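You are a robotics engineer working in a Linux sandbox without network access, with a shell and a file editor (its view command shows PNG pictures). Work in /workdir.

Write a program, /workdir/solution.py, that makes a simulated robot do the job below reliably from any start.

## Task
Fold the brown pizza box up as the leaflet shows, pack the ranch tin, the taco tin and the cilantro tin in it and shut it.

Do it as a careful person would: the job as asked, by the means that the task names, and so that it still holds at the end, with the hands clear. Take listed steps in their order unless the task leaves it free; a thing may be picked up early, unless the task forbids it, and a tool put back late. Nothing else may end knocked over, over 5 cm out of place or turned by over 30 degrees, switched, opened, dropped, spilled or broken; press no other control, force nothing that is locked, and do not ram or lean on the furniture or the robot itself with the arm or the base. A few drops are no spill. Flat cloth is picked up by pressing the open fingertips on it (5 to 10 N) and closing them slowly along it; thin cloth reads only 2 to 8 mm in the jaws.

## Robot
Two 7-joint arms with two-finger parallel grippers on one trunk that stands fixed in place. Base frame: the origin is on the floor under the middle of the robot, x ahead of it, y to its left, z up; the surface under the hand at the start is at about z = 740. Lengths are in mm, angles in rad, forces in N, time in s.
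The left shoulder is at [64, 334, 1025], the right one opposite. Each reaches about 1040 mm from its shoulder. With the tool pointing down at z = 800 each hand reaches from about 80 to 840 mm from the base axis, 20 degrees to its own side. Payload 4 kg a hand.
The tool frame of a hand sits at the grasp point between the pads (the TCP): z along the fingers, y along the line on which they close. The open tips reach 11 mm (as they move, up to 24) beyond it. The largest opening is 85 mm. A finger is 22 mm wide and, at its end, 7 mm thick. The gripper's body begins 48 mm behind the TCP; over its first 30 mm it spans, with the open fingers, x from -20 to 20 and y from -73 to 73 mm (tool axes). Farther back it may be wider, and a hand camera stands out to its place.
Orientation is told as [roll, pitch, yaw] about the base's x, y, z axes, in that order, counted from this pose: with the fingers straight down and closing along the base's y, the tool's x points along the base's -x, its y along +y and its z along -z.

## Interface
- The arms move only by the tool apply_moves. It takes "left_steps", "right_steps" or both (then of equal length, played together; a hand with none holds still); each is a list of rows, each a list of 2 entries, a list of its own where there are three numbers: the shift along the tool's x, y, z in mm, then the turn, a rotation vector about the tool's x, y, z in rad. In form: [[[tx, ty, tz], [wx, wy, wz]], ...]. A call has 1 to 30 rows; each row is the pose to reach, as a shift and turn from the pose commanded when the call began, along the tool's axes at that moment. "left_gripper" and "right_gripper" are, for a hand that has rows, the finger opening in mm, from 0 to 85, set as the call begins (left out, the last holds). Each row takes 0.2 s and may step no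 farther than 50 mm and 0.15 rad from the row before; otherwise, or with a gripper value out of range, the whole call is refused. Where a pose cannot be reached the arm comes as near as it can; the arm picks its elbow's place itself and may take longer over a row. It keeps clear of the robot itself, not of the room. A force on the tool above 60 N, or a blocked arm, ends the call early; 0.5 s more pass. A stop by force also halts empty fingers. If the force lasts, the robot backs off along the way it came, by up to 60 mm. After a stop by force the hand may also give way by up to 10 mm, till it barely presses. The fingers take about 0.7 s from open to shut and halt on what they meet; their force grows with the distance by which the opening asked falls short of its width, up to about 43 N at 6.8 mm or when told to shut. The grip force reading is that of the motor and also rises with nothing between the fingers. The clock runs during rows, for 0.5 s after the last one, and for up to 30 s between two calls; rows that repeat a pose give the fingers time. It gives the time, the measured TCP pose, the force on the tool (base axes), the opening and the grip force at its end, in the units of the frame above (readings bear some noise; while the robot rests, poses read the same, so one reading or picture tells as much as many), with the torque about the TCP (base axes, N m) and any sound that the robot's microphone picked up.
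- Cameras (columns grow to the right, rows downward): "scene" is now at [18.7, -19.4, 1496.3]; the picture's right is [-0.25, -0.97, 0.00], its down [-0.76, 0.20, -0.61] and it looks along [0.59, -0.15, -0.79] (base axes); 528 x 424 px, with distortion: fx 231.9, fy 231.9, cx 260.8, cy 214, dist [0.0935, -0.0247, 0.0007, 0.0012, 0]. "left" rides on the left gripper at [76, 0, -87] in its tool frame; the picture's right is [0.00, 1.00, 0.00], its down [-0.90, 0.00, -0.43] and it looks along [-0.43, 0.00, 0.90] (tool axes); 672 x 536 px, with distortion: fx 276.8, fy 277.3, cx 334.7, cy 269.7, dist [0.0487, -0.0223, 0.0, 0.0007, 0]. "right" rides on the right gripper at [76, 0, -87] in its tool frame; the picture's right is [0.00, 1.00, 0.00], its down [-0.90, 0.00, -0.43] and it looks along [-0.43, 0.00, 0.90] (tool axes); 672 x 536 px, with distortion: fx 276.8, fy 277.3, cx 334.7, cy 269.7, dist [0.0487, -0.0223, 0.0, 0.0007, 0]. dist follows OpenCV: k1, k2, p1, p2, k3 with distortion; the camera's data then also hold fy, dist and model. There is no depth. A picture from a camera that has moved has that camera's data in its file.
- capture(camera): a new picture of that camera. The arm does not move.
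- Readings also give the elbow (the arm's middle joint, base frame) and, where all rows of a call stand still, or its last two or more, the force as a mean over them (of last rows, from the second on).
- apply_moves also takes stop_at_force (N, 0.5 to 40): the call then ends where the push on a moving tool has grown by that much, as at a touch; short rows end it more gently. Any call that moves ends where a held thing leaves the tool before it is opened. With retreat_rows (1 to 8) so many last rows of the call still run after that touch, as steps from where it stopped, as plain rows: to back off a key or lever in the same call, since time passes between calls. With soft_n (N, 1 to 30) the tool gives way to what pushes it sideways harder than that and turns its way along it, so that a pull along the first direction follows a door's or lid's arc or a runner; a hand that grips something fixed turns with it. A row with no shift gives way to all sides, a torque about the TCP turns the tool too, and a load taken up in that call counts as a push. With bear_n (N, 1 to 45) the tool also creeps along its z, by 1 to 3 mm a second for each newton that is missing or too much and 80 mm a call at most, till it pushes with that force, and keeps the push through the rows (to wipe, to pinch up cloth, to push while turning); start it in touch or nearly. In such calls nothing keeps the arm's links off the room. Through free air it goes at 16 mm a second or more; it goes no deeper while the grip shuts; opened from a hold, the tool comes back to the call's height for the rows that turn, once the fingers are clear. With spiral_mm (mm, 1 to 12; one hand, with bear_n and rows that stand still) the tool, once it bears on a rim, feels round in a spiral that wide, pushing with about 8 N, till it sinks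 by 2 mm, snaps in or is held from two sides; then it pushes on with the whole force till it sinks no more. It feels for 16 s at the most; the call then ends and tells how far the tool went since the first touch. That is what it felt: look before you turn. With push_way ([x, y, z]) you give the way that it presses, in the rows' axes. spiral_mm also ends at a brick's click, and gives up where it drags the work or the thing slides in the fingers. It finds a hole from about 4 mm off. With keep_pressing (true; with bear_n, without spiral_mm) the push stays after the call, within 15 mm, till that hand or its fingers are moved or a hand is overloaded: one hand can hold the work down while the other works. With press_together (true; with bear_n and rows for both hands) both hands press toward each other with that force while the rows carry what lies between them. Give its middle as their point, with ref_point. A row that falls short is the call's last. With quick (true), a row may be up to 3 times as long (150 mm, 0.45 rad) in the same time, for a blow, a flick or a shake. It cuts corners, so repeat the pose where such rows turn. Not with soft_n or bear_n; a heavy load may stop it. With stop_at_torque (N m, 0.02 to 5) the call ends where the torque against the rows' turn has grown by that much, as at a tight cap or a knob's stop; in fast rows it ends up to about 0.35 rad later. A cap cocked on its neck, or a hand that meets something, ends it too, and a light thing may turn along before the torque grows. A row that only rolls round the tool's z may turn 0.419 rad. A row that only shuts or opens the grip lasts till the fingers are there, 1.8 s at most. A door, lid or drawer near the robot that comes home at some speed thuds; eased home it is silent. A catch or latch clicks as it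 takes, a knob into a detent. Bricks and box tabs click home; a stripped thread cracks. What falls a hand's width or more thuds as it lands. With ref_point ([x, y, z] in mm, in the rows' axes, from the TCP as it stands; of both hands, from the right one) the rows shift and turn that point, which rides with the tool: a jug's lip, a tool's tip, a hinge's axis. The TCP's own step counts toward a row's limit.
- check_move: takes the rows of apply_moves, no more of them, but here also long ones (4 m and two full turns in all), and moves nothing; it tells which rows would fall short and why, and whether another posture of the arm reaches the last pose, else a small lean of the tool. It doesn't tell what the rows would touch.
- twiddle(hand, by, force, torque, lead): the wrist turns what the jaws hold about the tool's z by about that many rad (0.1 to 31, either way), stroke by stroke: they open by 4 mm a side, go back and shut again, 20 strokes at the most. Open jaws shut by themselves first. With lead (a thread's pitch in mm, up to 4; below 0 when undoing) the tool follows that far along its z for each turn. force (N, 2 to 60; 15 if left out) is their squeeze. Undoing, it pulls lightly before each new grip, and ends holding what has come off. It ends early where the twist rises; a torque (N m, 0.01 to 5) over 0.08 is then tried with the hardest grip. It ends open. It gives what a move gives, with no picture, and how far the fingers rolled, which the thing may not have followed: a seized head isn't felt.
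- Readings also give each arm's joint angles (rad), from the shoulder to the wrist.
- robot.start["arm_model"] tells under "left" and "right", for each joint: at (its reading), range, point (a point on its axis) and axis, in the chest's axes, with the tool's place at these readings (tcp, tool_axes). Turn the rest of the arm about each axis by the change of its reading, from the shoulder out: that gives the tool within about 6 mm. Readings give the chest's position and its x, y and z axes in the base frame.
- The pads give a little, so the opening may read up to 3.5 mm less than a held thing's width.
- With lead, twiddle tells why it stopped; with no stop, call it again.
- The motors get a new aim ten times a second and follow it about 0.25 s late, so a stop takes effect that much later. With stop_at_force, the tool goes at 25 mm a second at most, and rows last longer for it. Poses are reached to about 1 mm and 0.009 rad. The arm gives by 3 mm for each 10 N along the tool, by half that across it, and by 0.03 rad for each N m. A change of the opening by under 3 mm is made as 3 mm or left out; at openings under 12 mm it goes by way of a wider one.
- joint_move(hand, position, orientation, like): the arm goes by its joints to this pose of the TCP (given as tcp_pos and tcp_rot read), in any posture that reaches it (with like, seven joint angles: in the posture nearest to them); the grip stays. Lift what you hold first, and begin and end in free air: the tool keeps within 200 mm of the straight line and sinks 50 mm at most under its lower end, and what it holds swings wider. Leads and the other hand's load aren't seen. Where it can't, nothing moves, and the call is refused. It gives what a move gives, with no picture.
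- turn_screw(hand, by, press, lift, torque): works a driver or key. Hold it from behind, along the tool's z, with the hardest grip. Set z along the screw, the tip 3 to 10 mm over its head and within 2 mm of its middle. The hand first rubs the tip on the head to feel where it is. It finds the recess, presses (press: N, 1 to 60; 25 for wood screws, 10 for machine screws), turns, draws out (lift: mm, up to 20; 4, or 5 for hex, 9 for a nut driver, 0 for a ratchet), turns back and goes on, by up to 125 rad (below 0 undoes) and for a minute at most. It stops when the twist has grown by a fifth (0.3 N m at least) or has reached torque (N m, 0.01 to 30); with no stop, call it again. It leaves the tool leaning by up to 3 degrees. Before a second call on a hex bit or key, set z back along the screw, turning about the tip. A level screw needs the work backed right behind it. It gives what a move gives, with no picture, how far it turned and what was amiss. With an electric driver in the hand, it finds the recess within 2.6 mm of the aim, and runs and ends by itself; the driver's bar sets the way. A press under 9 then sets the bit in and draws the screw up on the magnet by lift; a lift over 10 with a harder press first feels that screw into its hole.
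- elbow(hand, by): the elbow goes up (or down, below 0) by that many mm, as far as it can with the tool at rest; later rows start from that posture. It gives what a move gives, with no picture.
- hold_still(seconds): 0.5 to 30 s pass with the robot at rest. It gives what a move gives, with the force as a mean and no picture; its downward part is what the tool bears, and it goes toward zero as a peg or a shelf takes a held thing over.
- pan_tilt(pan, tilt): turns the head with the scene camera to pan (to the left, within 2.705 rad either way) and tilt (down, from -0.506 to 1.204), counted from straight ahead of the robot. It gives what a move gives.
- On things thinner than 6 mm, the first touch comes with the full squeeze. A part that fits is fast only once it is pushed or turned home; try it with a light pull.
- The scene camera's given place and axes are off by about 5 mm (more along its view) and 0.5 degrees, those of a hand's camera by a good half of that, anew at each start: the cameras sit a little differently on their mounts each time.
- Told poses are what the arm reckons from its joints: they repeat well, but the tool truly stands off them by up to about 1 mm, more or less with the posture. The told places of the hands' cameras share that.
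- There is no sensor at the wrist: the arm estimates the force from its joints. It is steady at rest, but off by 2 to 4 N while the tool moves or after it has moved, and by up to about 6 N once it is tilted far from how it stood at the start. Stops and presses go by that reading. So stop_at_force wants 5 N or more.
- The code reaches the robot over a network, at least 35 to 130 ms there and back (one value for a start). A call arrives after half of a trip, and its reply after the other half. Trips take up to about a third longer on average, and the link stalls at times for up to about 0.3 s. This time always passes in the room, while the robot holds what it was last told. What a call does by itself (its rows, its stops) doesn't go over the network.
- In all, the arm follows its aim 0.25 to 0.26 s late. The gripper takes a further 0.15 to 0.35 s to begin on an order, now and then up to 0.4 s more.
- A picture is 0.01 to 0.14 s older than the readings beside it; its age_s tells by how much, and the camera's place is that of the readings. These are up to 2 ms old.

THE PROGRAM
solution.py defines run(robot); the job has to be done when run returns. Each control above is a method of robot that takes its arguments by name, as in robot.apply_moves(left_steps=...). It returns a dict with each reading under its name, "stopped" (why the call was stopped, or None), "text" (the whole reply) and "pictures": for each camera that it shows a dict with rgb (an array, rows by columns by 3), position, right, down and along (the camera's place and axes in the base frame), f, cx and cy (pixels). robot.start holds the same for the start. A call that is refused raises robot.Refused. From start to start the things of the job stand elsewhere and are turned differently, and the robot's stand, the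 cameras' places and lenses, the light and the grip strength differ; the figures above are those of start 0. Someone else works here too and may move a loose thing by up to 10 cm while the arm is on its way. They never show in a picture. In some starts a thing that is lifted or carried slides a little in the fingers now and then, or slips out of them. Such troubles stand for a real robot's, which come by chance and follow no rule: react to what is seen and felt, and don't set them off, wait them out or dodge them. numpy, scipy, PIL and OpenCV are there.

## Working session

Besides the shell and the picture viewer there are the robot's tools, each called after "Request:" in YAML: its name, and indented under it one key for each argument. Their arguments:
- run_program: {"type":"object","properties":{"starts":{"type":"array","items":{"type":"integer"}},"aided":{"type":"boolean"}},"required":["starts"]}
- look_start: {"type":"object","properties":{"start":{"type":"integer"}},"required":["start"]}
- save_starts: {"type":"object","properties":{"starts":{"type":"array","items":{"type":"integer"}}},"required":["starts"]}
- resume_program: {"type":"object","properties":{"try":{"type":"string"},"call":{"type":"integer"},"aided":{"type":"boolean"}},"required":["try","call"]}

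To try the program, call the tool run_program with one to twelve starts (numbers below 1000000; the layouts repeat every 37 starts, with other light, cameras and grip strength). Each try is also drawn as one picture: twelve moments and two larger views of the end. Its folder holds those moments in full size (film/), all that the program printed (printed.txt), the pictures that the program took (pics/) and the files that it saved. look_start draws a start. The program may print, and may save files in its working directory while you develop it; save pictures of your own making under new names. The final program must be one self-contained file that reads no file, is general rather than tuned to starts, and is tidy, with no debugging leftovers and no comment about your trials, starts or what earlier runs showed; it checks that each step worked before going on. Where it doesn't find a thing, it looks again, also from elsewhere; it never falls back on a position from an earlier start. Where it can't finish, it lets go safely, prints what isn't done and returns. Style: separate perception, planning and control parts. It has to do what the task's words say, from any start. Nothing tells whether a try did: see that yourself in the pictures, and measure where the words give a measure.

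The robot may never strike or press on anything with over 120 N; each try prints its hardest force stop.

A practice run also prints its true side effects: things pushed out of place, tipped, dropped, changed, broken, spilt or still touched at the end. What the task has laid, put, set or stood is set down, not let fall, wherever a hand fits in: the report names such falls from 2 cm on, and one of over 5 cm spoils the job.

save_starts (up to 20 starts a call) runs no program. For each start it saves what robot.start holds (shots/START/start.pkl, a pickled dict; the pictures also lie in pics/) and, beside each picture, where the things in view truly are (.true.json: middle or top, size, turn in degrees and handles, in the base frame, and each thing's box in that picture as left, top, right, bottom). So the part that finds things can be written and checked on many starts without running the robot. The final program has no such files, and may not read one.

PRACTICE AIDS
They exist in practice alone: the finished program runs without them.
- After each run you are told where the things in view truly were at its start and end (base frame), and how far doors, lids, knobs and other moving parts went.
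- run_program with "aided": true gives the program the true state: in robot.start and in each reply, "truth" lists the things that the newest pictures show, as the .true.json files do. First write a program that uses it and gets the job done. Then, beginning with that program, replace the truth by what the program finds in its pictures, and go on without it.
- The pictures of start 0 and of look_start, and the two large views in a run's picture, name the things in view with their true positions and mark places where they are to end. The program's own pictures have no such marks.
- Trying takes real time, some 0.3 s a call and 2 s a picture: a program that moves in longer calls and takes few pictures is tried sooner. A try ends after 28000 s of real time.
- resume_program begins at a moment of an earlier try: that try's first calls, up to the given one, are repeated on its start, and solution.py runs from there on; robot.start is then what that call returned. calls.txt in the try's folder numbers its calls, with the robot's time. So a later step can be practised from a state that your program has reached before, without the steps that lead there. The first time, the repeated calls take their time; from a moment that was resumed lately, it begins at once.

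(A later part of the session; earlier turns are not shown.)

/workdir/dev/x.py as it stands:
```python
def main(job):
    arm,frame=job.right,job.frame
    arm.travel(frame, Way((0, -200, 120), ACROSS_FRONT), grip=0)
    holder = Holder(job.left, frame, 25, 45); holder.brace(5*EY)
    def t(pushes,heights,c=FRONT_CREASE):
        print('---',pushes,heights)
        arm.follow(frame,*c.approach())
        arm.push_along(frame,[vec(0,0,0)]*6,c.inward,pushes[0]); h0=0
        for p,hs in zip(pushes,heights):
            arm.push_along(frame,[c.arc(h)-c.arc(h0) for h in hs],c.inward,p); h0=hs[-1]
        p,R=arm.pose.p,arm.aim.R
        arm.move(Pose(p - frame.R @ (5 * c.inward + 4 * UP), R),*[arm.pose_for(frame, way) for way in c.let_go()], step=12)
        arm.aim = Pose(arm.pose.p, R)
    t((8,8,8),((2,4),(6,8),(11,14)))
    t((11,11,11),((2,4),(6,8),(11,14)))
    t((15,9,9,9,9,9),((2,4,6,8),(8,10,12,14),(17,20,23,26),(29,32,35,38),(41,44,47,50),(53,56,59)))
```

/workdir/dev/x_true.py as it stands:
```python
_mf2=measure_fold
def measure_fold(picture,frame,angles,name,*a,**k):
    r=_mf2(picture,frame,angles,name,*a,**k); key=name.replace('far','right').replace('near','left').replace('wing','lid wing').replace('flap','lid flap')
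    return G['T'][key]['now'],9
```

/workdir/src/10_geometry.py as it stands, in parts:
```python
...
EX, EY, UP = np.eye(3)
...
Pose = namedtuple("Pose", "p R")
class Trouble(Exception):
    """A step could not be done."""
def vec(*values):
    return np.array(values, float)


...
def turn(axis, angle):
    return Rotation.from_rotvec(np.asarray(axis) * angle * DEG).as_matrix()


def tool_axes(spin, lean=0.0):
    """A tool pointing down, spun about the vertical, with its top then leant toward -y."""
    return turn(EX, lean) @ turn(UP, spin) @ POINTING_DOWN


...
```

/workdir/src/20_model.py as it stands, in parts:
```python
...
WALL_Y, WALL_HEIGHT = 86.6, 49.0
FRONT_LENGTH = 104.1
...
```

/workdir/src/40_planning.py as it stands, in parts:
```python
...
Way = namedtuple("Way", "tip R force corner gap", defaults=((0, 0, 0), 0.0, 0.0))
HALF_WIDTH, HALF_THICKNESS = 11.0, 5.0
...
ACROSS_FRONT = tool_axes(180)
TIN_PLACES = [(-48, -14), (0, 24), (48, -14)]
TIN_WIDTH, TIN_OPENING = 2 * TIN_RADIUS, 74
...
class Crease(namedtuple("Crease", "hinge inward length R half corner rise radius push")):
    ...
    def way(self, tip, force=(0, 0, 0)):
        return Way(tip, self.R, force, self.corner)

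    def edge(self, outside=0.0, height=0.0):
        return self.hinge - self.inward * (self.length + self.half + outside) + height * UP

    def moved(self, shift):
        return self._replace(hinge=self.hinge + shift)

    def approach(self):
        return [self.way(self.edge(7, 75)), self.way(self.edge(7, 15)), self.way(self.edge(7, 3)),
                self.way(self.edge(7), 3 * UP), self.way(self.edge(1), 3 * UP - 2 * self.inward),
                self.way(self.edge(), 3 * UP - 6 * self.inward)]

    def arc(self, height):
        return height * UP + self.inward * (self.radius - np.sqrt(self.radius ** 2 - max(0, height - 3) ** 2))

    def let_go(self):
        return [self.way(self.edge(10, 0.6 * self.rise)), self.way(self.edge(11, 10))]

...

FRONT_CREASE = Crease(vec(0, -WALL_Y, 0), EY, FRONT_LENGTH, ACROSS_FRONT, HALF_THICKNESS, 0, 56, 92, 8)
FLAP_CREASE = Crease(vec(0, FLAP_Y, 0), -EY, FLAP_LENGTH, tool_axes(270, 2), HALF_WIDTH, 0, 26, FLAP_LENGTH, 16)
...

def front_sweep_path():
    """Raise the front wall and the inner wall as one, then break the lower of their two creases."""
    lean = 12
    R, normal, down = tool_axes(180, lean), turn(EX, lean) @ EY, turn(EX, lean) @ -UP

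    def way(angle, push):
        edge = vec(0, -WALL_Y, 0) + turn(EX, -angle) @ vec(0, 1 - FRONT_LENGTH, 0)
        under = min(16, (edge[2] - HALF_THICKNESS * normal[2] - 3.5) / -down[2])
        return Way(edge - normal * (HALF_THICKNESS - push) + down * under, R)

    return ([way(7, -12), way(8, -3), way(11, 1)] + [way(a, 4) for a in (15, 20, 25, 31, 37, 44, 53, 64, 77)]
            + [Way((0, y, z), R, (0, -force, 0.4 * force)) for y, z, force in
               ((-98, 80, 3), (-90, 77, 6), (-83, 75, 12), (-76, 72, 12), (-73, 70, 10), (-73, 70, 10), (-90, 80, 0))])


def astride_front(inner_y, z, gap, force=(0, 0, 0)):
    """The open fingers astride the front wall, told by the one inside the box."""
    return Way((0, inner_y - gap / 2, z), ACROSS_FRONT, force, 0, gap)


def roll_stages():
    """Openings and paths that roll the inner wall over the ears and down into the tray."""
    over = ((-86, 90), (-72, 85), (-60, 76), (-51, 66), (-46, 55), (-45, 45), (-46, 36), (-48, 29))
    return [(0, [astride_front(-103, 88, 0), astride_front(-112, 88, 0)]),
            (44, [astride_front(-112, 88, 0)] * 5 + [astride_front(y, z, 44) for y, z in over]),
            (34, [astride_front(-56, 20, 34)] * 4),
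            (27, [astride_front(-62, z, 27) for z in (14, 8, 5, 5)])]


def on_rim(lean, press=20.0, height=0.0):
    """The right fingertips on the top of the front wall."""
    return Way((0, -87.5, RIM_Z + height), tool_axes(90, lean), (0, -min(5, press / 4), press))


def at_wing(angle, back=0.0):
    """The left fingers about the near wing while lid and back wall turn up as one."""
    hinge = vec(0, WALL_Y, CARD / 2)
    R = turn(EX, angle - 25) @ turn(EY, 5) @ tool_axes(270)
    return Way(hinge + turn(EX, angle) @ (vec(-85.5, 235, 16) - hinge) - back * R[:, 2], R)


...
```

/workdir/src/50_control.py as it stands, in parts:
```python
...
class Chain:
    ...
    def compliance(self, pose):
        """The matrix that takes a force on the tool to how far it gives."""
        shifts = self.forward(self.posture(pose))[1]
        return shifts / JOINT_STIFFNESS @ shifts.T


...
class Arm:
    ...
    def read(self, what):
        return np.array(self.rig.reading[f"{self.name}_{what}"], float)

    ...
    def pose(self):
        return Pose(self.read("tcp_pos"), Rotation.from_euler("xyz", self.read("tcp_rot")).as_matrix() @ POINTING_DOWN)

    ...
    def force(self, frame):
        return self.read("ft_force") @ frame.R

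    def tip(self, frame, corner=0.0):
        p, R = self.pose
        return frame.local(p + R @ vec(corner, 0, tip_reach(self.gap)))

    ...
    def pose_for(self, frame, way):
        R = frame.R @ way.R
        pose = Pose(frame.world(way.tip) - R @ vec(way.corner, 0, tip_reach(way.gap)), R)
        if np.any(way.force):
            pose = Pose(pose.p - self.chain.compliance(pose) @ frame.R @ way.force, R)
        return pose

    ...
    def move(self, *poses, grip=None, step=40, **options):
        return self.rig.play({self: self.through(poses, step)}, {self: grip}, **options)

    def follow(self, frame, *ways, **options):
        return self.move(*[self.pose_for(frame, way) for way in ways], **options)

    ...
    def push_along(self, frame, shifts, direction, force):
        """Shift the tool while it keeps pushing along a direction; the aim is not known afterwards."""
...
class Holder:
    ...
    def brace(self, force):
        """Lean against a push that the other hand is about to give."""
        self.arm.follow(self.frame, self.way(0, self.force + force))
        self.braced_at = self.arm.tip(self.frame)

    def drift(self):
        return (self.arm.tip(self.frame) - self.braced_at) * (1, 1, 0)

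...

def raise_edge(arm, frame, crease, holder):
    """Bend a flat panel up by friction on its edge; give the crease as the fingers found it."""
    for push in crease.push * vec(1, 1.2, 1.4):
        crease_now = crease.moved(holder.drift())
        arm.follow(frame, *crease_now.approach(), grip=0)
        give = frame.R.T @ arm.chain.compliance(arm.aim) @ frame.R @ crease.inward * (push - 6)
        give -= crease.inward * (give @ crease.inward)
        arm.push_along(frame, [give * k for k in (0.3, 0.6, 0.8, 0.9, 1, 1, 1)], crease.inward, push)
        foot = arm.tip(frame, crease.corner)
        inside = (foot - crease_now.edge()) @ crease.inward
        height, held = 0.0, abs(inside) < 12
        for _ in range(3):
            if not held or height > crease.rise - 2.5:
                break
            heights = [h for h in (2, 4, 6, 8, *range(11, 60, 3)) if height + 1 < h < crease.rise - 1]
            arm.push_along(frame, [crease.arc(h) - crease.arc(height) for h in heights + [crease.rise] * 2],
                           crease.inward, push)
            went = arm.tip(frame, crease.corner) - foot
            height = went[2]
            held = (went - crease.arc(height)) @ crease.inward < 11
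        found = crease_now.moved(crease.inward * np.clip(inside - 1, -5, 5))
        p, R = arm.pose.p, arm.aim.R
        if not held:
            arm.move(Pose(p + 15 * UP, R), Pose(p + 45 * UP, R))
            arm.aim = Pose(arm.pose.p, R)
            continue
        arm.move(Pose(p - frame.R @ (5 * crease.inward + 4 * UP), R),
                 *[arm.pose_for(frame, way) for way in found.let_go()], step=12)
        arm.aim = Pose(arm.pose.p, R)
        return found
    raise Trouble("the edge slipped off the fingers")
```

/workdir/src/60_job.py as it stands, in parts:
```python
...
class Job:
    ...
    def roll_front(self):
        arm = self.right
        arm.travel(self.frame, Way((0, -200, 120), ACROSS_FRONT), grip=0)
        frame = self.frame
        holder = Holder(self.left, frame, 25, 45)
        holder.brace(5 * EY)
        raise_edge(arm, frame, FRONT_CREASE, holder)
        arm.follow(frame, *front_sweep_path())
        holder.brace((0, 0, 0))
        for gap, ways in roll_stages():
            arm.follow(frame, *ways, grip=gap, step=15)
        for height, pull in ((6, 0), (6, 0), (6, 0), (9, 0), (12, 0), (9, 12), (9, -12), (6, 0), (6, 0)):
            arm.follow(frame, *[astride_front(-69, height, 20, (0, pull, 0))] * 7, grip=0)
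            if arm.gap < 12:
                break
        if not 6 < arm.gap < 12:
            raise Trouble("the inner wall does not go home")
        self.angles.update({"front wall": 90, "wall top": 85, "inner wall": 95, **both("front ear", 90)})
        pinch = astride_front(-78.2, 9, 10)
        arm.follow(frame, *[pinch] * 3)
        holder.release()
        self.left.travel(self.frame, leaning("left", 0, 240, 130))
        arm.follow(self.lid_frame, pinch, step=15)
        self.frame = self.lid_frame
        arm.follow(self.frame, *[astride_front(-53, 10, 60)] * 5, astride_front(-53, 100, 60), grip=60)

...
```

Request:
resume_program:
  try: "052_start5"
  call: 111
  aided: true

```text
start 5: the program ran to its end; ended at 255 s after 25 calls; force stops 0; side effects: kit box is still touched; picture: runs/055_start5/film.png
truly, at the start (base frame, mm): brown pizza box middle [653.0, -82.0, 741.0], turned 0.0 degrees; ranch tin middle [778.0, -385.0, 758.0], turned 121.0 degrees; brown pizza box inside top [653.0, -81.0, 743.0], turned 0.0 degrees; taco tin middle [715.0, -451.0, 758.0], turned 128.0 degrees; cilantro tin middle [633.0, -491.0, 758.0], turned 135.0 degrees; seasoning board middle [710.0, -444.0, 744.0], turned 126.0 degrees; brown pizza box left back ear middle [537.0, 28.0, 741.0], turned to 0.0 degrees (shut 90.0, open 0.0); brown pizza box left lid wing middle [546.0, 138.0, 741.0], turned to 0.0 degrees (shut 90.0, open 0.0); brown pizza box back wall middle [653.0, 29.0, 741.0], turned to -0.0 degrees (shut 90.0, open 0.0); brown pizza box left side middle [537.0, -83.0, 741.0], turned to 0.0 degrees (shut 90.0, open 0.0); brown pizza box lid middle [652.0, 135.0, 741.0], turned to 0.0 degrees (shut 90.0, open 0.0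); brown pizza box lid flap middle [652.0, 236.0, 741.0], turned to 0.0 degrees (shut 90.0, open 0.0); brown pizza box inner wall middle [654.0, -249.0, 741.0], turned to 0.0 degrees (shut 90.0, open 0.0); brown pizza box right back ear middle [769.0, 29.0, 741.0], turned to 0.0 degrees (shut 90.0, open 0.0); brown pizza box right lid wing middle [758.0, 138.0, 741.0], turned to 0.0 degrees (shut 90.0, open 0.0); brown pizza box left front ear middle [538.0, -195.0, 741.0], turned to -0.0 degrees (shut 90.0, open 0.0)
truly, at the end (base frame, mm): brown pizza box middle [593.0, -39.0, 741.0], turned -1.0 degrees; ranch tin middle [778.0, -385.0, 758.0], turned 121.0 degrees; brown pizza box inside top [593.0, -37.0, 743.0], turned -1.0 degrees; taco tin middle [715.0, -451.0, 758.0], turned 128.0 degrees; cilantro tin middle [633.0, -491.0, 758.0], turned 135.0 degrees; brown pizza box inner wall middle [590.0, -205.0, 749.0], turned to 0.1 degrees (shut 90.0, open 0.0); brown pizza box wall top middle [590.0, -178.0, 745.0], turned to 5.9 degrees (shut 90.0, open 0.0); brown pizza box right back ear middle [658.0, 40.0, 765.0], turned to 96.7 degrees (shut 90.0, open 0.0); brown pizza box left back ear middle [530.0, 42.0, 766.0], turned to 98.1 degrees (shut 90.0, open 0.0); brown pizza box right side middle [684.0, -40.0, 766.0], turned to 91.9 degrees (shut 90.0, open 0.0); brown pizza box back wall middle [595.0, 73.0, 742.0], turned to 0.2 degrees (shut 90.0, open 0.0); brown pizza box left side middle [501.0, -37.0, 766.0], turned to 90.2 degrees (shut 90.0, open 0.0); brown pizza box front wall middle [591.0, -150.0, 743.0], turned to 3.1 degrees (shut 90.0, open 0.0); brown pizza box right front ear middle [653.0, -120.0, 765.0], turned to 95.1 degrees (shut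 90.0, open 0.0); brown pizza box left front ear middle [529.0, -119.0, 766.0], turned to 92.5 degrees (shut 90.0, open 0.0); brown pizza box lid middle [597.0, 179.0, 742.0], turned to -0.2 degrees (shut 90.0, open 0.0)
truly, parts that move: brown pizza box left back ear turns from 90 (shut) to 0 (open) degrees: 0 at the start, 0 to 98.1 on the way, 98.1 at the end; brown pizza box left lid wing turns from 90 (shut) to 0 (open) degrees: 0 at the start, 0 to 0.4 on the way, 0.4 at the end; brown pizza box back wall turns from 90 (shut) to 0 (open) degrees: -0 at the start, -0 to 0.2 on the way, 0.2 at the end; brown pizza box left side turns from 90 (shut) to 0 (open) degrees: 0 at the start, 0 to 90.3 on the way, 90.2 at the end; brown pizza box lid turns from 90 (shut) to 0 (open) degrees: 0 at the start, -0.2 to 0 on the way, -0.2 at the end; brown pizza box lid flap turns from 90 (shut) to 0 (open) degrees: 0 at the start, 0 to 0 on the way, 0 at the end; brown pizza box inner wall turns from 90 (shut) to 0 (open) degrees: 0 at the start, 0 to 14 on the way, 0.1 at the end; brown pizza box right back ear turns from 90 (shut) to 0 (open) degrees: 0 at the start, 0 to 96.7 on the way, 96.7 at the end
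```

```bash
cd /workdir; ./L | cut -c1-150 | tail -n +6
```

```text
--- (8, 8, 8) ((2, 4), (6, 8), (11, 14))
116 224.1 t<main R[-1.5 -196.2 -0.2] F[2 -7 2] g0
117 225.9 push_along<t R[-1.5 -196.1 -0.2] F[2 -8 2] g0
118 226.9 push_along<t R[-1.3 -196.1 2.2] F[3 -7 -2] g0
119 227.9 push_along<t R[-1.9 -195.8 6.5] F[3 -9 -2] g0 fw=2 top=2 in=2
120 228.9 push_along<t R[-1.6 -194.9 12.1] F[2 -8 -1] g0 top=4 in=3
121 231.0 t<main R[1.2 -207.8 10.5] F[1 0 0] g0 fw=0 top=1 in=1
--- (11, 11, 11) ((2, 4), (6, 8), (11, 14))
122 233.2 t<main R[-0.9 -196.2 -0. ] F[2 -8 1] g0
123 235.0 push_along<t R[-1. -196.1 -0. ] F[1 -11 1] g0
124 236.0 push_along<t R[-1.1 -195.9 1.6] F[2 -10 -1] g0
125 237.0 push_along<t R[-1. -195.3 5.9] F[2 -9 -1] g0 fw=3
126 238.0 push_along<t R[-0.9 -194.3 11.7] F[1 -11 -1] g0 top=4 in=4
127 240.0 t<main R[0.9 -207.6 10.7] F[0 0 0] g0 fw=0 top=1 in=1
--- (15, 9, 9, 9, 9, 9) ((2, 4, 6, 8), (8, 10, 12, 14), (17, 20, 23, 26), (29, 32, 35, 38), (41, 44, 47, 50), (53, 56, 59))
128 242.2 t<main R[-0.9 -196.6 -0. ] F[1 -6 4] g0
129 244.0 push_along<t R[-1. -196.2 -0.1] F[0 -14 5] g0
130 245.4 push_along<t R[-1. -195.3 4.6] F[1 -15 -1] g0 fw=2
131 246.8 push_along<t R[-1. -194.3 11.3] F[1 -9 -2] g0 fw=4 top=4 in=4
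132 248.2 push_along<t R[-1. -191.1 24.2] F[1 -8 0] g0 fw=8 top=8 in=7
133 249.6 push_along<t R[-1.1 -186.2 36.2] F[3 -7 0] g0 fw=12 top=11 in=10
134 251.0 push_along<t R[-1.2 -178.7 48.4] F[1 -6 1] g0 fw=16 top=16 in=14
135 252.2 push_along<t R[-1.3 -170.7 57.6] F[2 -6 1] g0 fw=20 top=22
136 254.9 t<main R[1.8 -207. 11. ] F[0 -1 -2] g0 fw=3 top=6 in=0
END Ns=90 Fs=92 Nfe=92 Ffe=95 Nbe=98 Fbe=97 fw=3 top=6 in=0 bw=0 lid=-0 Nw=0 Fw=0
```

```bash
cd /workdir; python3 - <<'EOF'
p='src/40_planning.py'; s=open(p).read()
s=s.replace('''[way(7, -12), way(8, -3), way(11, 1)] + [way(a, 4) for a in (15, 20, 25, 31, 37, 44, 53, 64, 77)]''',
'''[way(7, -12), way(7, -3), way(9, 1), way(12, 3), way(16, 4), way(20, 5), way(25, 6)]
            + [way(a, 7) for a in (31, 37, 44, 53)] + [way(64, 5), way(77, 3)]''')
s=s.replace("HALF_THICKNESS, 0, 56, 92, 8)","HALF_THICKNESS, 0, 61, 74, 9)")
open(p,'w').write(s)
p='src/50_control.py'; s=open(p).read()
a=s.index('        height, held = 0.0'); b=s.index('        found = crease_now.moved')
s=s[:a]+'''        height, held = 0.0, abs(inside) < 12
        for _ in range(6):
            if not held or height > crease.rise - 2.5:
                break
            heights = [h for h in (2, 4, 6, 8, *range(11, 70, 3)) if height + 1 < h < crease.rise - 1]
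            heights = (heights + [crease.rise] * 2)[:13 if crease.rise < 40 else 7]
            arm.push_along(frame, [crease.arc(h) - crease.arc(height) for h in heights], crease.inward, push)
            went = arm.tip(frame, crease.corner) - foot
            height = went[2]
            held = (went - crease.arc(height)) @ crease.inward < 11 and -arm.force(frame) @ crease.inward > 0.3 * push
'''+s[b:]
open(p,'w').write(s)
EOF
cat dev/x_true.py > dev/x.py; echo "FINE=('roll_front',)" >> dev/x.py; X=dev/x.py ./build dev 6 7 runs/052_start5/state_6_111.json
```

```text
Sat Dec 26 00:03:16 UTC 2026
```

Request:
resume_program:
  try: "052_start5"
  call: 111
  aided: true

```text
start 5: the program ran to its end; ended at 372 s after 132 calls; force stops 0; side effects: none; picture: runs/056_start5/film.png
truly, at the start (base frame, mm): brown pizza box middle [653.0, -82.0, 741.0], turned 0.0 degrees; ranch tin middle [778.0, -385.0, 758.0], turned 121.0 degrees; brown pizza box inside top [653.0, -81.0, 743.0], turned 0.0 degrees; taco tin middle [715.0, -451.0, 758.0], turned 128.0 degrees; cilantro tin middle [633.0, -491.0, 758.0], turned 135.0 degrees; seasoning board middle [710.0, -444.0, 744.0], turned 126.0 degrees; brown pizza box left back ear middle [537.0, 28.0, 741.0], turned to 0.0 degrees (shut 90.0, open 0.0); brown pizza box left lid wing middle [546.0, 138.0, 741.0], turned to 0.0 degrees (shut 90.0, open 0.0); brown pizza box back wall middle [653.0, 29.0, 741.0], turned to -0.0 degrees (shut 90.0, open 0.0); brown pizza box left side middle [537.0, -83.0, 741.0], turned to 0.0 degrees (shut 90.0, open 0.0); brown pizza box lid middle [652.0, 135.0, 741.0], turned to 0.0 degrees (shut 90.0, open 0.0); brown pizza box lid flap middle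 [652.0, 236.0, 741.0], turned to 0.0 degrees (shut 90.0, open 0.0); brown pizza box inner wall middle [654.0, -249.0, 741.0], turned to 0.0 degrees (shut 90.0, open 0.0); brown pizza box right back ear middle [769.0, 29.0, 741.0], turned to 0.0 degrees (shut 90.0, open 0.0); brown pizza box right lid wing middle [758.0, 138.0, 741.0], turned to 0.0 degrees (shut 90.0, open 0.0); brown pizza box left front ear middle [538.0, -195.0, 741.0], turned to -0.0 degrees (shut 90.0, open 0.0)
truly, at the end (base frame, mm): brown pizza box middle [590.0, -40.0, 741.0], turned -1.0 degrees; ranch tin middle [778.0, -385.0, 758.0], turned 121.0 degrees; brown pizza box inside top [590.0, -39.0, 743.0], turned -1.0 degrees; taco tin middle [715.0, -451.0, 758.0], turned 128.0 degrees; cilantro tin middle [633.0, -491.0, 758.0], turned 135.0 degrees; brown pizza box inner wall middle [587.0, -203.0, 762.0], turned to 0.8 degrees (shut 90.0, open 0.0); brown pizza box wall top middle [587.0, -179.0, 748.0], turned to 23.6 degrees (shut 90.0, open 0.0); brown pizza box right back ear middle [655.0, 38.0, 765.0], turned to 96.6 degrees (shut 90.0, open 0.0); brown pizza box right side middle [681.0, -42.0, 766.0], turned to 91.8 degrees (shut 90.0, open 0.0); brown pizza box left back ear middle [527.0, 40.0, 766.0], turned to 98.0 degrees (shut 90.0, open 0.0); brown pizza box front wall middle [588.0, -152.0, 744.0], turned to 5.4 degrees (shut 90.0, open 0.0); brown pizza box left side middle [498.0, -39.0, 766.0], turned to 90.1 degrees (shut 90.0, open 0.0); brown pizza box right front ear middle [650.0, -122.0, 765.0], turned to 95.0 degrees (shut 90.0, open 0.0); brown pizza box left front ear middle [526.0, -121.0, 766.0], turned to 92.4 degrees (shut 90.0, open 0.0); brown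 pizza box back wall middle [592.0, 71.0, 742.0], turned to 0.1 degrees (shut 90.0, open 0.0); brown pizza box lid middle [594.0, 177.0, 742.0], turned to -0.2 degrees (shut 90.0, open 0.0)
truly, parts that move: brown pizza box left back ear turns from 90 (shut) to 0 (open) degrees: 0 at the start, 0 to 98.1 on the way, 98 at the end; brown pizza box left lid wing turns from 90 (shut) to 0 (open) degrees: 0 at the start, 0 to 0.4 on the way, 0.4 at the end; brown pizza box back wall turns from 90 (shut) to 0 (open) degrees: -0 at the start, -0 to 0.2 on the way, 0.1 at the end; brown pizza box left side turns from 90 (shut) to 0 (open) degrees: 0 at the start, 0 to 90.3 on the way, 90.1 at the end; brown pizza box lid turns from 90 (shut) to 0 (open) degrees: 0 at the start, -0.3 to 0 on the way, -0.2 at the end; brown pizza box lid flap turns from 90 (shut) to 0 (open) degrees: 0 at the start, 0 to 0 on the way, 0 at the end; brown pizza box inner wall turns from 90 (shut) to 0 (open) degrees: 0 at the start, -1.6 to 14.2 on the way, 0.8 at the end; brown pizza box right back ear turns from 90 (shut) to 0 (open) degrees: 0 at the start, 0 to 96.7 on the way, 96.6 at the end
```

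```bash
cd /workdir; ./L | cut -c1-150 | sed -n '14,140p' | grep "=\|push_along\|Trouble\|heard\|box"
```

```text
124 231.1 push_along<raise_edge R[-1.2 -196.3 -0.2] F[2 -9 1] g0
125 233.1 push_along<raise_edge R[-1.1 -194.3 15.7] F[3 -9 -1] g0 fw=5 top=5 in=4
126 235.1 push_along<raise_edge R[-1.3 -188.1 34.9] F[2 -8 -1] g0 fw=10 top=11 in=10
127 237.1 push_along<raise_edge R[-2. -167.9 55.1] F[1 0 -1] g0 fw=0 top=3 in=-2
138 247.1 push_along<raise_edge R[-0.9 -196.5 -0.2] F[0 -11 4] g0
139 249.1 push_along<raise_edge R[-1.1 -193.1 15.2] F[2 -9 0] g0 top=12 in=5
140 251.1 push_along<raise_edge R[-1.3 -184.8 35.5] F[0 -9 2] g0 fw=7 top=20 in=12
141 253.1 push_along<raise_edge R[-1.4 -165.5 55.8] F[0 -5 1] g0 fw=12 top=40 in=14
142 254.3 push_along<raise_edge R[-1.3 -155.8 60.4] F[0 -4 0] g0 top=50
143 255.1 raise_edge<roll_front R[-1.4 -156.3 74.6] F[2 0 -1] g0 fw=3 top=20 in=-0
151 261.9 raise_edge<roll_front R[-0.7 -199.3 -0.2] F[0 -6 5] g0 fw=1 top=22 in=1
152 262.6 raise_edge<roll_front R[-0.7 -198.9 -0.2] F[0 -10 4] g0 top=24
153 264.6 push_along<raise_edge R[-0.7 -198.3 0.6] F[1 -12 4] g0
154 266.6 push_along<raise_edge R[-1.1 -187.1 16.7] F[1 -6 2] g0 top=40 in=8
155 268.6 push_along<raise_edge R[-2.1 -165.4 37.7] F[0 -5 1] g0 fw=13 top=51 in=11
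156 269.4 raise_edge<roll_front R[-1.3 -167.8 52.6] F[0 -1 -1] g0 fw=19 top=43 in=8
157 270.4 raise_edge<roll_front R[-1.3 -167.3 83. ] F[1 0 0] g0 fw=3 top=22 in=0
Trouble with rolling the front wall: the edge slipped off the fingers.
== 6 rolling the front wall call 159
171 284.9 raise_edge<roll_front R[-0.4 -197.8 -0.2] F[0 -10 4] g0 fw=-0 top=28 in=2
172 286.9 push_along<raise_edge R[-0.4 -197.6 0.2] F[0 -10 3] g0
173 288.9 push_along<raise_edge R[-1.2 -188.5 15.7] F[1 -5 0] g0 fw=5 top=36 in=5
174 290.9 push_along<raise_edge R[-1.7 -172.9 34.8] F[0 -4 1] g0 fw=15 top=43 in=8
175 291.7 raise_edge<roll_front R[-1. -174.9 50.1] F[0 -2 -2] g0 fw=17 top=39 in=6
176 292.6 raise_edge<roll_front R[-0.2 -174.1 81.2] F[2 0 -1] g0 fw=4 top=23 in=0
183 298.3 raise_edge<roll_front R[-1.7 -197.2 -0. ] F[0 -9 3] g0 fw=-0 top=29 in=3
184 300.3 push_along<raise_edge R[-1.7 -197. 0.1] F[0 -11 4] g0
185 302.3 push_along<raise_edge R[-1.8 -184.9 16.5] F[1 -6 2] g0 fw=3 top=42 in=8
186 304.3 push_along<raise_edge R[-2.2 -166.8 36.3] F[2 -3 0] g0 fw=16 top=48 in=10
187 305.1 raise_edge<roll_front R[-1.5 -167.9 52.2] F[0 -3 -1] g0 fw=20 top=43 in=8
188 306.0 raise_edge<roll_front R[-1. -166.7 82.4] F[1 -1 0] g0 fw=4 top=23 in=0
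194 310.9 raise_edge<roll_front R[-1.3 -198.6 -0. ] F[0 -5 3] g0 fw=2 top=25
195 311.7 raise_edge<roll_front R[-1. -197.7 -0. ] F[-1 -9 4] g0 fw=-0 top=28 in=2
196 313.7 push_along<raise_edge R[-1.2 -196.4 1.7] F[-1 -12 5] g0 top=30
197 315.7 push_along<raise_edge R[-1.6 -184.1 16.6] F[1 -5 2] g0 fw=2 top=44 in=8
198 316.6 raise_edge<roll_front R[-1.2 -185.9 32.1] F[1 0 -2] g0 fw=12 top=33 in=4
199 318.1 raise_edge<roll_front R[-1.5 -185.7 60.9] F[2 0 -1] g0 fw=5 top=23 in=1
Trouble with rolling the front wall: the edge slipped off the fingers.
201 320.7 rise<let_go L[5.1 9.2 130.9] F[-2 -2 0] g0 box(591.3,-39.5,-1.3)
== 6 rolling the front wall call 201
212 331.9 raise_edge<roll_front R[-1.5 -197.5 -0.2] F[-1 -4 2] g0 fw=3 top=27
213 332.7 raise_edge<roll_front R[-1.6 -195.9 0.2] F[0 -7 2] g0 fw=-0 top=32 in=4
214 334.7 push_along<raise_edge R[-1.9 -195.1 0.9] F[-1 -9 3] g0
215 336.7 push_along<raise_edge R[-1.8 -185. 16.7] F[1 -4 0] g0 fw=5 top=41 in=7
216 338.7 push_along<raise_edge R[-2.5 -168.2 35. ] F[2 -3 0] g0 fw=17 top=46 in=9
217 339.5 raise_edge<roll_front R[-0.7 -170. 50.8] F[0 -2 -2] g0 fw=19 top=42 in=7
218 341.0 raise_edge<roll_front R[-0.1 -169.5 80.2] F[0 -1 -2] g0 fw=4 top=23 in=0
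224 345.8 raise_edge<roll_front R[-1.1 -199.1 -0.3] F[1 -4 3] g0 top=24
225 346.5 raise_edge<roll_front R[-1.1 -197.6 -0.1] F[1 -8 4] g0 fw=-0 top=29 in=3
226 348.6 push_along<raise_edge R[-1.2 -197.3 0.4] F[1 -10 4] g0
227 350.5 push_along<raise_edge R[-1.4 -185.4 16.7] F[2 -6 1] g0 fw=3 top=42 in=7
228 352.5 push_along<raise_edge R[-2.4 -167.2 36.3] F[2 -2 0] g0 fw=16 top=48 in=10
229 353.3 raise_edge<roll_front R[-0.8 -168.1 52.3] F[1 -2 -1] g0 fw=20 top=43 in=7
230 354.1 raise_edge<roll_front R[-0.6 -166.8 82.4] F[1 0 -1] g0 fw=4 top=23 in=0
237 361.2 raise_edge<roll_front R[-1. -197.4 0.1] F[1 -8 3] g0 fw=-0 top=30 in=3
238 363.2 push_along<raise_edge R[-1.1 -196.2 1.8] F[0 -12 6] g0 top=31
239 365.2 push_along<raise_edge R[-1.5 -183.7 17. ] F[2 -5 0] g0 fw=2 top=45 in=8
240 366.7 raise_edge<roll_front R[-0.7 -184.5 31.9] F[1 0 -1] g0 fw=12 top=35 in=5
241 368.2 raise_edge<roll_front R[-1.6 -184.1 61.2] F[1 0 -1] g0 fw=5 top=24 in=1
Trouble with rolling the front wall: the edge slipped off the fingers.
```

```bash
cd /workdir; python3 - <<'EOF'
p='src/40_planning.py'; s=open(p).read()
s=s.replace("HALF_THICKNESS, 0, 61, 74, 9)","HALF_THICKNESS, 0, 34, 66, 14)")
s=s.replace('''((-98, 80, 3), (-90, 77, 6), (-83, 75, 12), (-76, 72, 12), (-73, 70, 10), (-73, 70, 10), (-90, 80, 0))])''',
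'''((-103, 78, 0), (-97, 70, 4), (-92, 68, 12), (-86, 67, 17), (-80, 64, 15), (-77, 61, 14), (-77, 61, 14))])''')
s=s.replace("return [(0, [astride_front(-103, 88, 0), astride_front(-112, 88, 0)]),","return [(0, [astride_front(-92, 72, 0), astride_front(-103, 88, 0), astride_front(-112, 88, 0)]),")
open(p,'w').write(s)
p='src/50_control.py'; s=open(p).read()
a=s.index('def raise_edge')
s=s[:a]+'''def raise_edge(arm, frame, crease, holder):
    """Bend a flat panel up by friction on its edge; give the crease as the fingers found it."""
    for push in crease.push * vec(1, 1.15, 1.3):
        found = crease.moved(holder.drift())
        arm.follow(frame, *found.approach(), grip=0)
        give = frame.R.T @ arm.chain.compliance(arm.aim) @ frame.R @ crease.inward * (push - 6)
        give -= crease.inward * (give @ crease.inward)
        arm.push_along(frame, [give * k for k in (0.3, 0.6, 0.8, 0.9, 1, 1, 1)], crease.inward, push)
        foot = arm.tip(frame, crease.corner)
        inside = (foot - found.edge()) @ crease.inward
        height, held = 0.0, abs(inside) < 12
        for _ in range(3):
            if not held or height > crease.rise - 2.5:
                break
            heights = [h for h in (2, 4, 6, 8, *range(11, 40, 3)) if height + 1 < h < crease.rise - 1]
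            arm.push_along(frame, [crease.arc(h) - crease.arc(height) for h in heights + [crease.rise] * 2],
                           crease.inward, push)
            height = arm.tip(frame, crease.corner)[2] - foot[2]
            held = -arm.force(frame) @ crease.inward > 3.5
        p, R = arm.pose.p, arm.aim.R
        if held:
            found = found.moved(crease.inward * np.clip(inside - 1, -5, 5))
            arm.move(Pose(p - frame.R @ (5 * crease.inward + 4 * UP), R),
                     *[arm.pose_for(frame, way) for way in found.let_go()], step=12)
            arm.aim = Pose(arm.pose.p, R)
            return found
        arm.move(Pose(p + 15 * UP, R), Pose(p + 45 * UP, R))
        arm.aim = Pose(arm.pose.p, R)
    arm.follow(frame, *found.approach()[:2])
    return found
'''
open(p,'w').write(s)
p='src/60_job.py'; s=open(p).read()
s=s.replace('''        holder.brace(5 * EY)
        raise_edge(arm, frame, FRONT_CREASE, holder)
        arm.follow(frame, *front_sweep_path())
''','''        holder.brace(8 * EY)
        raise_edge(arm, frame, FRONT_CREASE, holder)
        arm.follow(frame, *front_sweep_path())
        if np.linalg.norm(arm.force(frame)) < 6:
            raise Trouble("the front wall did not come up")
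''')
open(p,'w').write(s)
EOF
X=dev/x.py ./build dev 6 7 runs/052_start5/state_6_111.json
```

```text
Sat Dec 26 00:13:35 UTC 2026
```

Request:
resume_program:
  try: "052_start5"
  call: 111
  aided: true

```text
start 5: the program ran to its end; ended at 379 s after 170 calls; force stops 0; side effects: none; picture: runs/057_start5/film.png
truly, at the start (base frame, mm): brown pizza box middle [653.0, -82.0, 741.0], turned 0.0 degrees; ranch tin middle [778.0, -385.0, 758.0], turned 121.0 degrees; brown pizza box inside top [653.0, -81.0, 743.0], turned 0.0 degrees; taco tin middle [715.0, -451.0, 758.0], turned 128.0 degrees; cilantro tin middle [633.0, -491.0, 758.0], turned 135.0 degrees; seasoning board middle [710.0, -444.0, 744.0], turned 126.0 degrees; brown pizza box left back ear middle [537.0, 28.0, 741.0], turned to 0.0 degrees (shut 90.0, open 0.0); brown pizza box left lid wing middle [546.0, 138.0, 741.0], turned to 0.0 degrees (shut 90.0, open 0.0); brown pizza box back wall middle [653.0, 29.0, 741.0], turned to -0.0 degrees (shut 90.0, open 0.0); brown pizza box left side middle [537.0, -83.0, 741.0], turned to 0.0 degrees (shut 90.0, open 0.0); brown pizza box lid middle [652.0, 135.0, 741.0], turned to 0.0 degrees (shut 90.0, open 0.0); brown pizza box lid flap middle [652.0, 236.0, 741.0], turned to 0.0 degrees (shut 90.0, open 0.0); brown pizza box inner wall middle [654.0, -249.0, 741.0], turned to 0.0 degrees (shut 90.0, open 0.0); brown pizza box right back ear middle [769.0, 29.0, 741.0], turned to 0.0 degrees (shut 90.0, open 0.0); brown pizza box right lid wing middle [758.0, 138.0, 741.0], turned to 0.0 degrees (shut 90.0, open 0.0); brown pizza box left front ear middle [538.0, -195.0, 741.0], turned to -0.0 degrees (shut 90.0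, open 0.0)
truly, at the end (base frame, mm): brown pizza box middle [587.0, -45.0, 741.0], turned -1.0 degrees; ranch tin middle [778.0, -385.0, 758.0], turned 121.0 degrees; brown pizza box inside top [587.0, -43.0, 743.0], turned -1.0 degrees; taco tin middle [715.0, -451.0, 758.0], turned 128.0 degrees; cilantro tin middle [633.0, -491.0, 758.0], turned 135.0 degrees; brown pizza box inner wall middle [585.0, -182.0, 793.0], turned to 4.0 degrees (shut 90.0, open 0.0); brown pizza box right front ear middle [648.0, -127.0, 765.0], turned to 95.0 degrees (shut 90.0, open 0.0); brown pizza box wall top middle [585.0, -177.0, 766.0], turned to 51.6 degrees (shut 90.0, open 0.0); brown pizza box left front ear middle [524.0, -126.0, 766.0], turned to 92.4 degrees (shut 90.0, open 0.0); brown pizza box front wall middle [586.0, -154.0, 752.0], turned to 25.2 degrees (shut 90.0, open 0.0); brown pizza box right back ear middle [652.0, 34.0, 765.0], turned to 96.6 degrees (shut 90.0, open 0.0); brown pizza box right side middle [678.0, -47.0, 766.0], turned to 91.8 degrees (shut 90.0, open 0.0); brown pizza box left back ear middle [524.0, 35.0, 766.0], turned to 98.0 degrees (shut 90.0, open 0.0); brown pizza box left side middle [496.0, -44.0, 766.0], turned to 90.1 degrees (shut 90.0, open 0.0); brown pizza box back wall middle [589.0, 66.0, 742.0], turned to 0.1 degrees (shut 90.0, open 0.0); brown pizza box lid middle [591.0, 172.0, 742.0], turned to -0.1 degrees (shut 90.0, open 0.0)
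truly, parts that move: brown pizza box left back ear turns from 90 (shut) to 0 (open) degrees: 0 at the start, 0 to 98.1 on the way, 98 at the end; brown pizza box left lid wing turns from 90 (shut) to 0 (open) degrees: 0 at the start, 0 to 0.4 on the way, 0.4 at the end; brown pizza box back wall turns from 90 (shut) to 0 (open) degrees: -0 at the start, -0 to 0.3 on the way, 0.1 at the end; brown pizza box left side turns from 90 (shut) to 0 (open) degrees: 0 at the start, 0 to 90.3 on the way, 90.1 at the end; brown pizza box lid turns from 90 (shut) to 0 (open) degrees: 0 at the start, -0.3 to 0 on the way, -0.1 at the end; brown pizza box lid flap turns from 90 (shut) to 0 (open) degrees: 0 at the start, 0 to 0 on the way, 0 at the end; brown pizza box inner wall turns from 90 (shut) to 0 (open) degrees: 0 at the start, 0 to 16.1 on the way, 4 at the end; brown pizza box right back ear turns from 90 (shut) to 0 (open) degrees: 0 at the start, 0 to 96.7 on the way, 96.6 at the end
```

```bash
cd /workdir; ./L | cut -c1-150 | sed -n '14,140p' | grep "=\|push_along\|Trouble\|heard\|box"
```

```text
124 230.6 push_along<raise_edge R[-1.9 -195.8 -0. ] F[2 -14 1] g0
125 234.0 push_along<raise_edge R[-2.1 -184.7 35.2] F[1 -11 2] g0 fw=4 top=20 in=15
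126 234.9 raise_edge<roll_front R[-2.3 -187.5 32.2] F[1 -6 0] g0 top=18 in=11
127 235.8 raise_edge<roll_front R[-1. -189. 30.] F[1 0 0] g0 fw=-0 top=5 in=0
135 243.4 roll_front R[1. -194.7 4.4] F[-1 -12 1] g0 top=7 in=2
136 244.2 roll_front R[0.8 -192.7 12.8] F[-2 -13 2] g0 top=12 in=7
137 245.0 roll_front R[0.8 -189.8 19.8] F[-2 -14 3] g0 top=17 in=11
138 245.8 roll_front R[1. -183.3 29.2] F[-2 -12 3] g0 top=25 in=16
139 246.6 roll_front R[0.9 -173.4 39.3] F[-2 -9 4] g0 top=41
140 247.4 roll_front R[1. -165.9 47.6] F[0 -5 0] g0 fw=4 top=46
141 248.2 roll_front R[0.8 -156. 56.3] F[0 -5 1] g0 fw=10 top=52
142 249.0 roll_front R[0.7 -143.5 66.4] F[1 -3 1] g0 fw=20 top=54
143 249.8 roll_front R[0.7 -128.8 76.5] F[0 -3 1] g0 fw=33 in=14
144 250.5 roll_front R[0.5 -108.4 83.9] F[1 -2 1] g0 fw=49 top=52
145 251.3 roll_front R[1.1 -102.3 78.8] F[2 -2 3] g0 fw=46 top=62
146 252.1 roll_front R[0.1 -93.9 69.5] F[2 -2 2] g0 fw=44 top=80
147 252.9 roll_front R[-3.1 -82.6 66.4] F[2 -3 2] g0 fw=49 top=86
148 253.7 roll_front R[-5.3 -72. 64.7] F[0 -2 2] g0 fw=54 top=90 in=12
149 254.5 roll_front R[-3.5 -67.9 62.2] F[0 -3 2] g0 fw=52 top=95
150 255.3 roll_front R[-3.5 -65.7 58.4] F[0 -2 2] g0 top=99
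Trouble with rolling the front wall: the front wall did not come up.
152 257.2 rise<let_go R[-2.9 -66.9 130.9] F[1 0 0] g0 fw=25 top=52 in=3
== 6 rolling the front wall call 153
164 270.1 raise_edge<roll_front R[-0.8 -195.9 -0.2] F[1 -3 3] g0 top=55
165 270.9 raise_edge<roll_front R[-0.7 -191.2 -0.1] F[0 -3 3] g0 top=60 in=5
166 272.9 push_along<raise_edge R[-1.9 -164.9 -0. ] F[0 -2 3] g0 fw=29 top=79 in=7
167 273.7 raise_edge<roll_front R[-0.9 -166.1 15.7] F[1 0 -2] g0 fw=31 top=66 in=6
168 274.4 raise_edge<roll_front R[-0.5 -166.5 45.3] F[2 1 -2] g0 fw=26 top=52
171 277.0 raise_edge<roll_front R[-0.5 -203.2 46.1] F[0 -1 -1] g0 box(591.5,-40.9,-1.1)
175 280.3 raise_edge<roll_front R[-2.3 -195.8 -0.1] F[0 -2 3] g0 top=54
176 281.1 raise_edge<roll_front R[-1.8 -192. -0.1] F[0 -2 3] g0 top=59
177 283.1 push_along<raise_edge R[-2.7 -162.8 0.2] F[0 -1 0] g0 fw=32 top=78 in=7
178 283.9 raise_edge<roll_front R[-2. -163.9 15.7] F[1 0 -1] g0 top=68 in=6
179 285.4 raise_edge<roll_front R[-2.8 -165.1 44.8] F[0 0 -1] g0 fw=26 top=52 in=4
186 291.7 raise_edge<roll_front R[-1. -195.7 -0. ] F[1 -1 1] g0 top=55
187 292.5 raise_edge<roll_front R[-1.7 -191.3 -0.4] F[1 -1 2] g0 top=60
188 294.4 push_along<raise_edge R[-2.6 -158.7 0.1] F[1 -3 0] g0 fw=34 top=80 in=8
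189 296.0 raise_edge<roll_front R[-1.9 -161.5 15.4] F[0 0 1] g0 top=69 in=6
190 296.8 raise_edge<roll_front R[-1.4 -160.1 44.2] F[1 -1 -2] g0 fw=26 top=52 in=4
206 311.3 roll_front R[-0.5 -144.9 68. ] F[1 -2 0] g0 fw=32 top=54
207 312.2 roll_front R[-0.3 -129.7 77.8] F[1 -1 0] g0 fw=35 top=60
208 313.0 roll_front R[-0.6 -109.6 85.2] F[1 0 -2] g0 fw=25 top=52
Trouble with rolling the front wall: the front wall did not come up.
217 321.1 rise<let_go L[3.6 5.8 132.6] F[-1 0 -1] g0 box(589.3,-42.9,-0.8)
== 6 rolling the front wall call 217
228 332.2 raise_edge<roll_front R[-0.5 -196.5 -0. ] F[0 -2 2] g0 top=58
229 333.0 raise_edge<roll_front R[-0.6 -191.6 -0. ] F[1 -3 4] g0 top=62
230 335.0 push_along<raise_edge R[-1.7 -166.7 -0.3] F[0 -3 2] g0 fw=30 top=79 in=7
231 335.8 raise_edge<roll_front R[-0.6 -169.3 15.4] F[1 0 0] g0 top=66 in=5
232 336.6 raise_edge<roll_front R[-0.2 -168.8 45.9] F[1 0 -2] g0 fw=26 top=52
239 342.1 raise_edge<roll_front R[-1. -197.4 -0.2] F[1 -4 4] g0 top=56
240 342.9 raise_edge<roll_front R[-1.6 -192.3 -0. ] F[2 -3 4] g0 top=61
241 344.9 push_along<raise_edge R[-2.2 -164.1 -0.1] F[2 -1 2] g0 fw=32 top=79 in=7
242 345.8 raise_edge<roll_front R[-0.1 -165.2 16.2] F[0 0 0] g0 top=69 in=6
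243 346.6 raise_edge<roll_front R[-0.6 -165.6 45.9] F[2 0 0] g0 fw=26 top=52 in=4
```

```bash
cd /workdir; python3 - <<'EOF'
p='src/40_planning.py'; s=open(p).read()
a=s.index('def front_sweep_path'); b=s.index('def on_rim')
s=s[:a]+'''def front_sweep_path():
    """Raise the front wall and the inner wall as one, by the edge, and back away again."""
    lean = 12
    R, normal, down = tool_axes(180, lean), turn(EX, lean) @ EY, turn(EX, lean) @ -UP

    def way(angle, push):
        edge = vec(0, -WALL_Y, 0) + turn(EX, -angle) @ vec(0, 1 - FRONT_LENGTH, 0)
        under = min(16, (edge[2] - HALF_THICKNESS * normal[2] - 3.5) / -down[2])
        return Way(edge - normal * (HALF_THICKNESS - push) + down * under, R)

    there = ((7, -12), (7, -3), (9, 1), (12, 3), (16, 4), (20, 5), (25, 6), (31, 7), (37, 7), (44, 6), (53, 5),
             (64, 4), (77, 3), (88, 3), (88, 3), (88, 3))
    return [way(*step) for step in there] + [astride_front(y, z, 0) for y, z in ((-120, 88), (-160, 80), (-185, 55))]


def astride_front(inner_y, z, gap, force=(0, 0, 0), lean=0.0):
    """The open fingers at the front wall, told by the one that is, or will be, inside the box."""
    R = tool_axes(180, lean)
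    return Way(vec(0, inner_y, z) - turn(EX, lean) @ EY * gap / 2, R, force, 0, gap)


def upright_front_path():
    """Push the front wall itself up against the ears."""
    return [astride_front(y, z, ROLL_GAP, (0, -force, 0), lean) for y, z, force, lean in
            ((-180, 30, 0, 0), (-170, 10, 0, 0), (-145, 10, 0, 2), (-130, 15, 0, 6), (-118, 24, 0, 10),
             (-106, 32, 0, 12), (-97, 36, 5, 12), *[(-92, 36, 12, 12)] * 4)]


def roll_stages():
    """Openings and paths that roll the inner wall over the ears and down into the tray.

    The first push comes close to the two creases, so that it is the lower one that gives.
    """
    over = ((-98, 40, 0, 12), (-99, 54, 0, 12), (-98, 66, 2, 12), (-93, 68, 8, 12), (-86, 67, 10, 12),
            (-80, 65, 8, 10), (-73, 63, 6, 7), (-62, 64, 0, 3), (-52, 61, 0, 0), (-46, 54, 0, 0), (-45, 45, 0, 0),
            (-46, 36, 0, 0), (-48, 29, 0, 0))
    return [(ROLL_GAP, [astride_front(y, z, ROLL_GAP, (0, -force, 0), lean) for y, z, force, lean in over]),
            (34, [astride_front(-56, 20, 34)] * 4),
            (27, [astride_front(-62, z, 27) for z in (14, 8, 5, 5)])]


'''+s[b:]
s=s.replace("TIN_PLACES =","ROLL_GAP = 44\nTIN_PLACES =")
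open(p,'w').write(s)
p='src/60_job.py'; s=open(p).read()
s=s.replace('''        if np.linalg.norm(arm.force(frame)) < 6:
            raise Trouble("the front wall did not come up")
        holder.brace((0, 0, 0))
''','''        arm.follow(frame, *upright_front_path(), grip=ROLL_GAP, step=15)
        if arm.force(frame)[1] > -6:
            raise Trouble("the front wall did not come up")
        holder.brace(3 * EY)
''')
open(p,'w').write(s)
EOF
sed -i 's/^FINE=.*//' dev/x.py; echo "FINE=('roll_front',); Job.TRIES=1" >> dev/x.py; X=dev/x.py ./build dev 6 7 runs/052_start5/state_6_111.json
```

```text
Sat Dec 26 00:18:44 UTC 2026
```

Request:
resume_program:
  try: "052_start5"
  call: 111
  aided: true

```text
start 5: the program ran to its end; ended at 272 s after 58 calls; force stops 0; side effects: none; picture: runs/058_start5/film.png
truly, at the start (base frame, mm): brown pizza box middle [653.0, -82.0, 741.0], turned 0.0 degrees; ranch tin middle [778.0, -385.0, 758.0], turned 121.0 degrees; brown pizza box inside top [653.0, -81.0, 743.0], turned 0.0 degrees; taco tin middle [715.0, -451.0, 758.0], turned 128.0 degrees; cilantro tin middle [633.0, -491.0, 758.0], turned 135.0 degrees; seasoning board middle [710.0, -444.0, 744.0], turned 126.0 degrees; brown pizza box left back ear middle [537.0, 28.0, 741.0], turned to 0.0 degrees (shut 90.0, open 0.0); brown pizza box left lid wing middle [546.0, 138.0, 741.0], turned to 0.0 degrees (shut 90.0, open 0.0); brown pizza box back wall middle [653.0, 29.0, 741.0], turned to -0.0 degrees (shut 90.0, open 0.0); brown pizza box left side middle [537.0, -83.0, 741.0], turned to 0.0 degrees (shut 90.0, open 0.0); brown pizza box lid middle [652.0, 135.0, 741.0], turned to 0.0 degrees (shut 90.0, open 0.0); brown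 pizza box lid flap middle [652.0, 236.0, 741.0], turned to 0.0 degrees (shut 90.0, open 0.0); brown pizza box inner wall middle [654.0, -249.0, 741.0], turned to 0.0 degrees (shut 90.0, open 0.0); brown pizza box right back ear middle [769.0, 29.0, 741.0], turned to 0.0 degrees (shut 90.0, open 0.0); brown pizza box right lid wing middle [758.0, 138.0, 741.0], turned to 0.0 degrees (shut 90.0, open 0.0); brown pizza box left front ear middle [538.0, -195.0, 741.0], turned to -0.0 degrees (shut 90.0, open 0.0)
truly, at the end (base frame, mm): brown pizza box middle [592.0, -40.0, 741.0], turned -1.0 degrees; ranch tin middle [778.0, -385.0, 758.0], turned 121.0 degrees; brown pizza box inside top [592.0, -38.0, 743.0], turned -1.0 degrees; taco tin middle [715.0, -451.0, 758.0], turned 128.0 degrees; cilantro tin middle [633.0, -491.0, 758.0], turned 135.0 degrees; brown pizza box inner wall middle [590.0, -176.0, 793.0], turned to 1.5 degrees (shut 90.0, open 0.0); brown pizza box wall top middle [590.0, -171.0, 766.0], turned to 54.1 degrees (shut 90.0, open 0.0); brown pizza box front wall middle [590.0, -149.0, 752.0], turned to 25.6 degrees (shut 90.0, open 0.0); brown pizza box right front ear middle [652.0, -122.0, 765.0], turned to 95.1 degrees (shut 90.0, open 0.0); brown pizza box left front ear middle [529.0, -121.0, 766.0], turned to 92.5 degrees (shut 90.0, open 0.0); brown pizza box right side middle [683.0, -42.0, 766.0], turned to 91.9 degrees (shut 90.0, open 0.0); brown pizza box right back ear middle [657.0, 39.0, 765.0], turned to 96.7 degrees (shut 90.0, open 0.0); brown pizza box left back ear middle [529.0, 41.0, 766.0], turned to 98.1 degrees (shut 90.0, open 0.0); brown pizza box left side middle [501.0, -38.0, 766.0], turned to 90.2 degrees (shut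 90.0, open 0.0); brown pizza box back wall middle [594.0, 71.0, 742.0], turned to 0.1 degrees (shut 90.0, open 0.0); brown pizza box lid middle [596.0, 177.0, 742.0], turned to -0.2 degrees (shut 90.0, open 0.0)
truly, parts that move: brown pizza box left back ear turns from 90 (shut) to 0 (open) degrees: 0 at the start, 0 to 98.1 on the way, 98.1 at the end; brown pizza box left lid wing turns from 90 (shut) to 0 (open) degrees: 0 at the start, 0 to 0.4 on the way, 0.4 at the end; brown pizza box back wall turns from 90 (shut) to 0 (open) degrees: -0 at the start, -0 to 0.2 on the way, 0.1 at the end; brown pizza box left side turns from 90 (shut) to 0 (open) degrees: 0 at the start, 0 to 90.3 on the way, 90.2 at the end; brown pizza box lid turns from 90 (shut) to 0 (open) degrees: 0 at the start, -0.3 to 0 on the way, -0.2 at the end; brown pizza box lid flap turns from 90 (shut) to 0 (open) degrees: 0 at the start, 0 to 0 on the way, 0 at the end; brown pizza box inner wall turns from 90 (shut) to 0 (open) degrees: 0 at the start, 0 to 14.9 on the way, 1.5 at the end; brown pizza box right back ear turns from 90 (shut) to 0 (open) degrees: 0 at the start, 0 to 96.7 on the way, 96.7 at the end
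```

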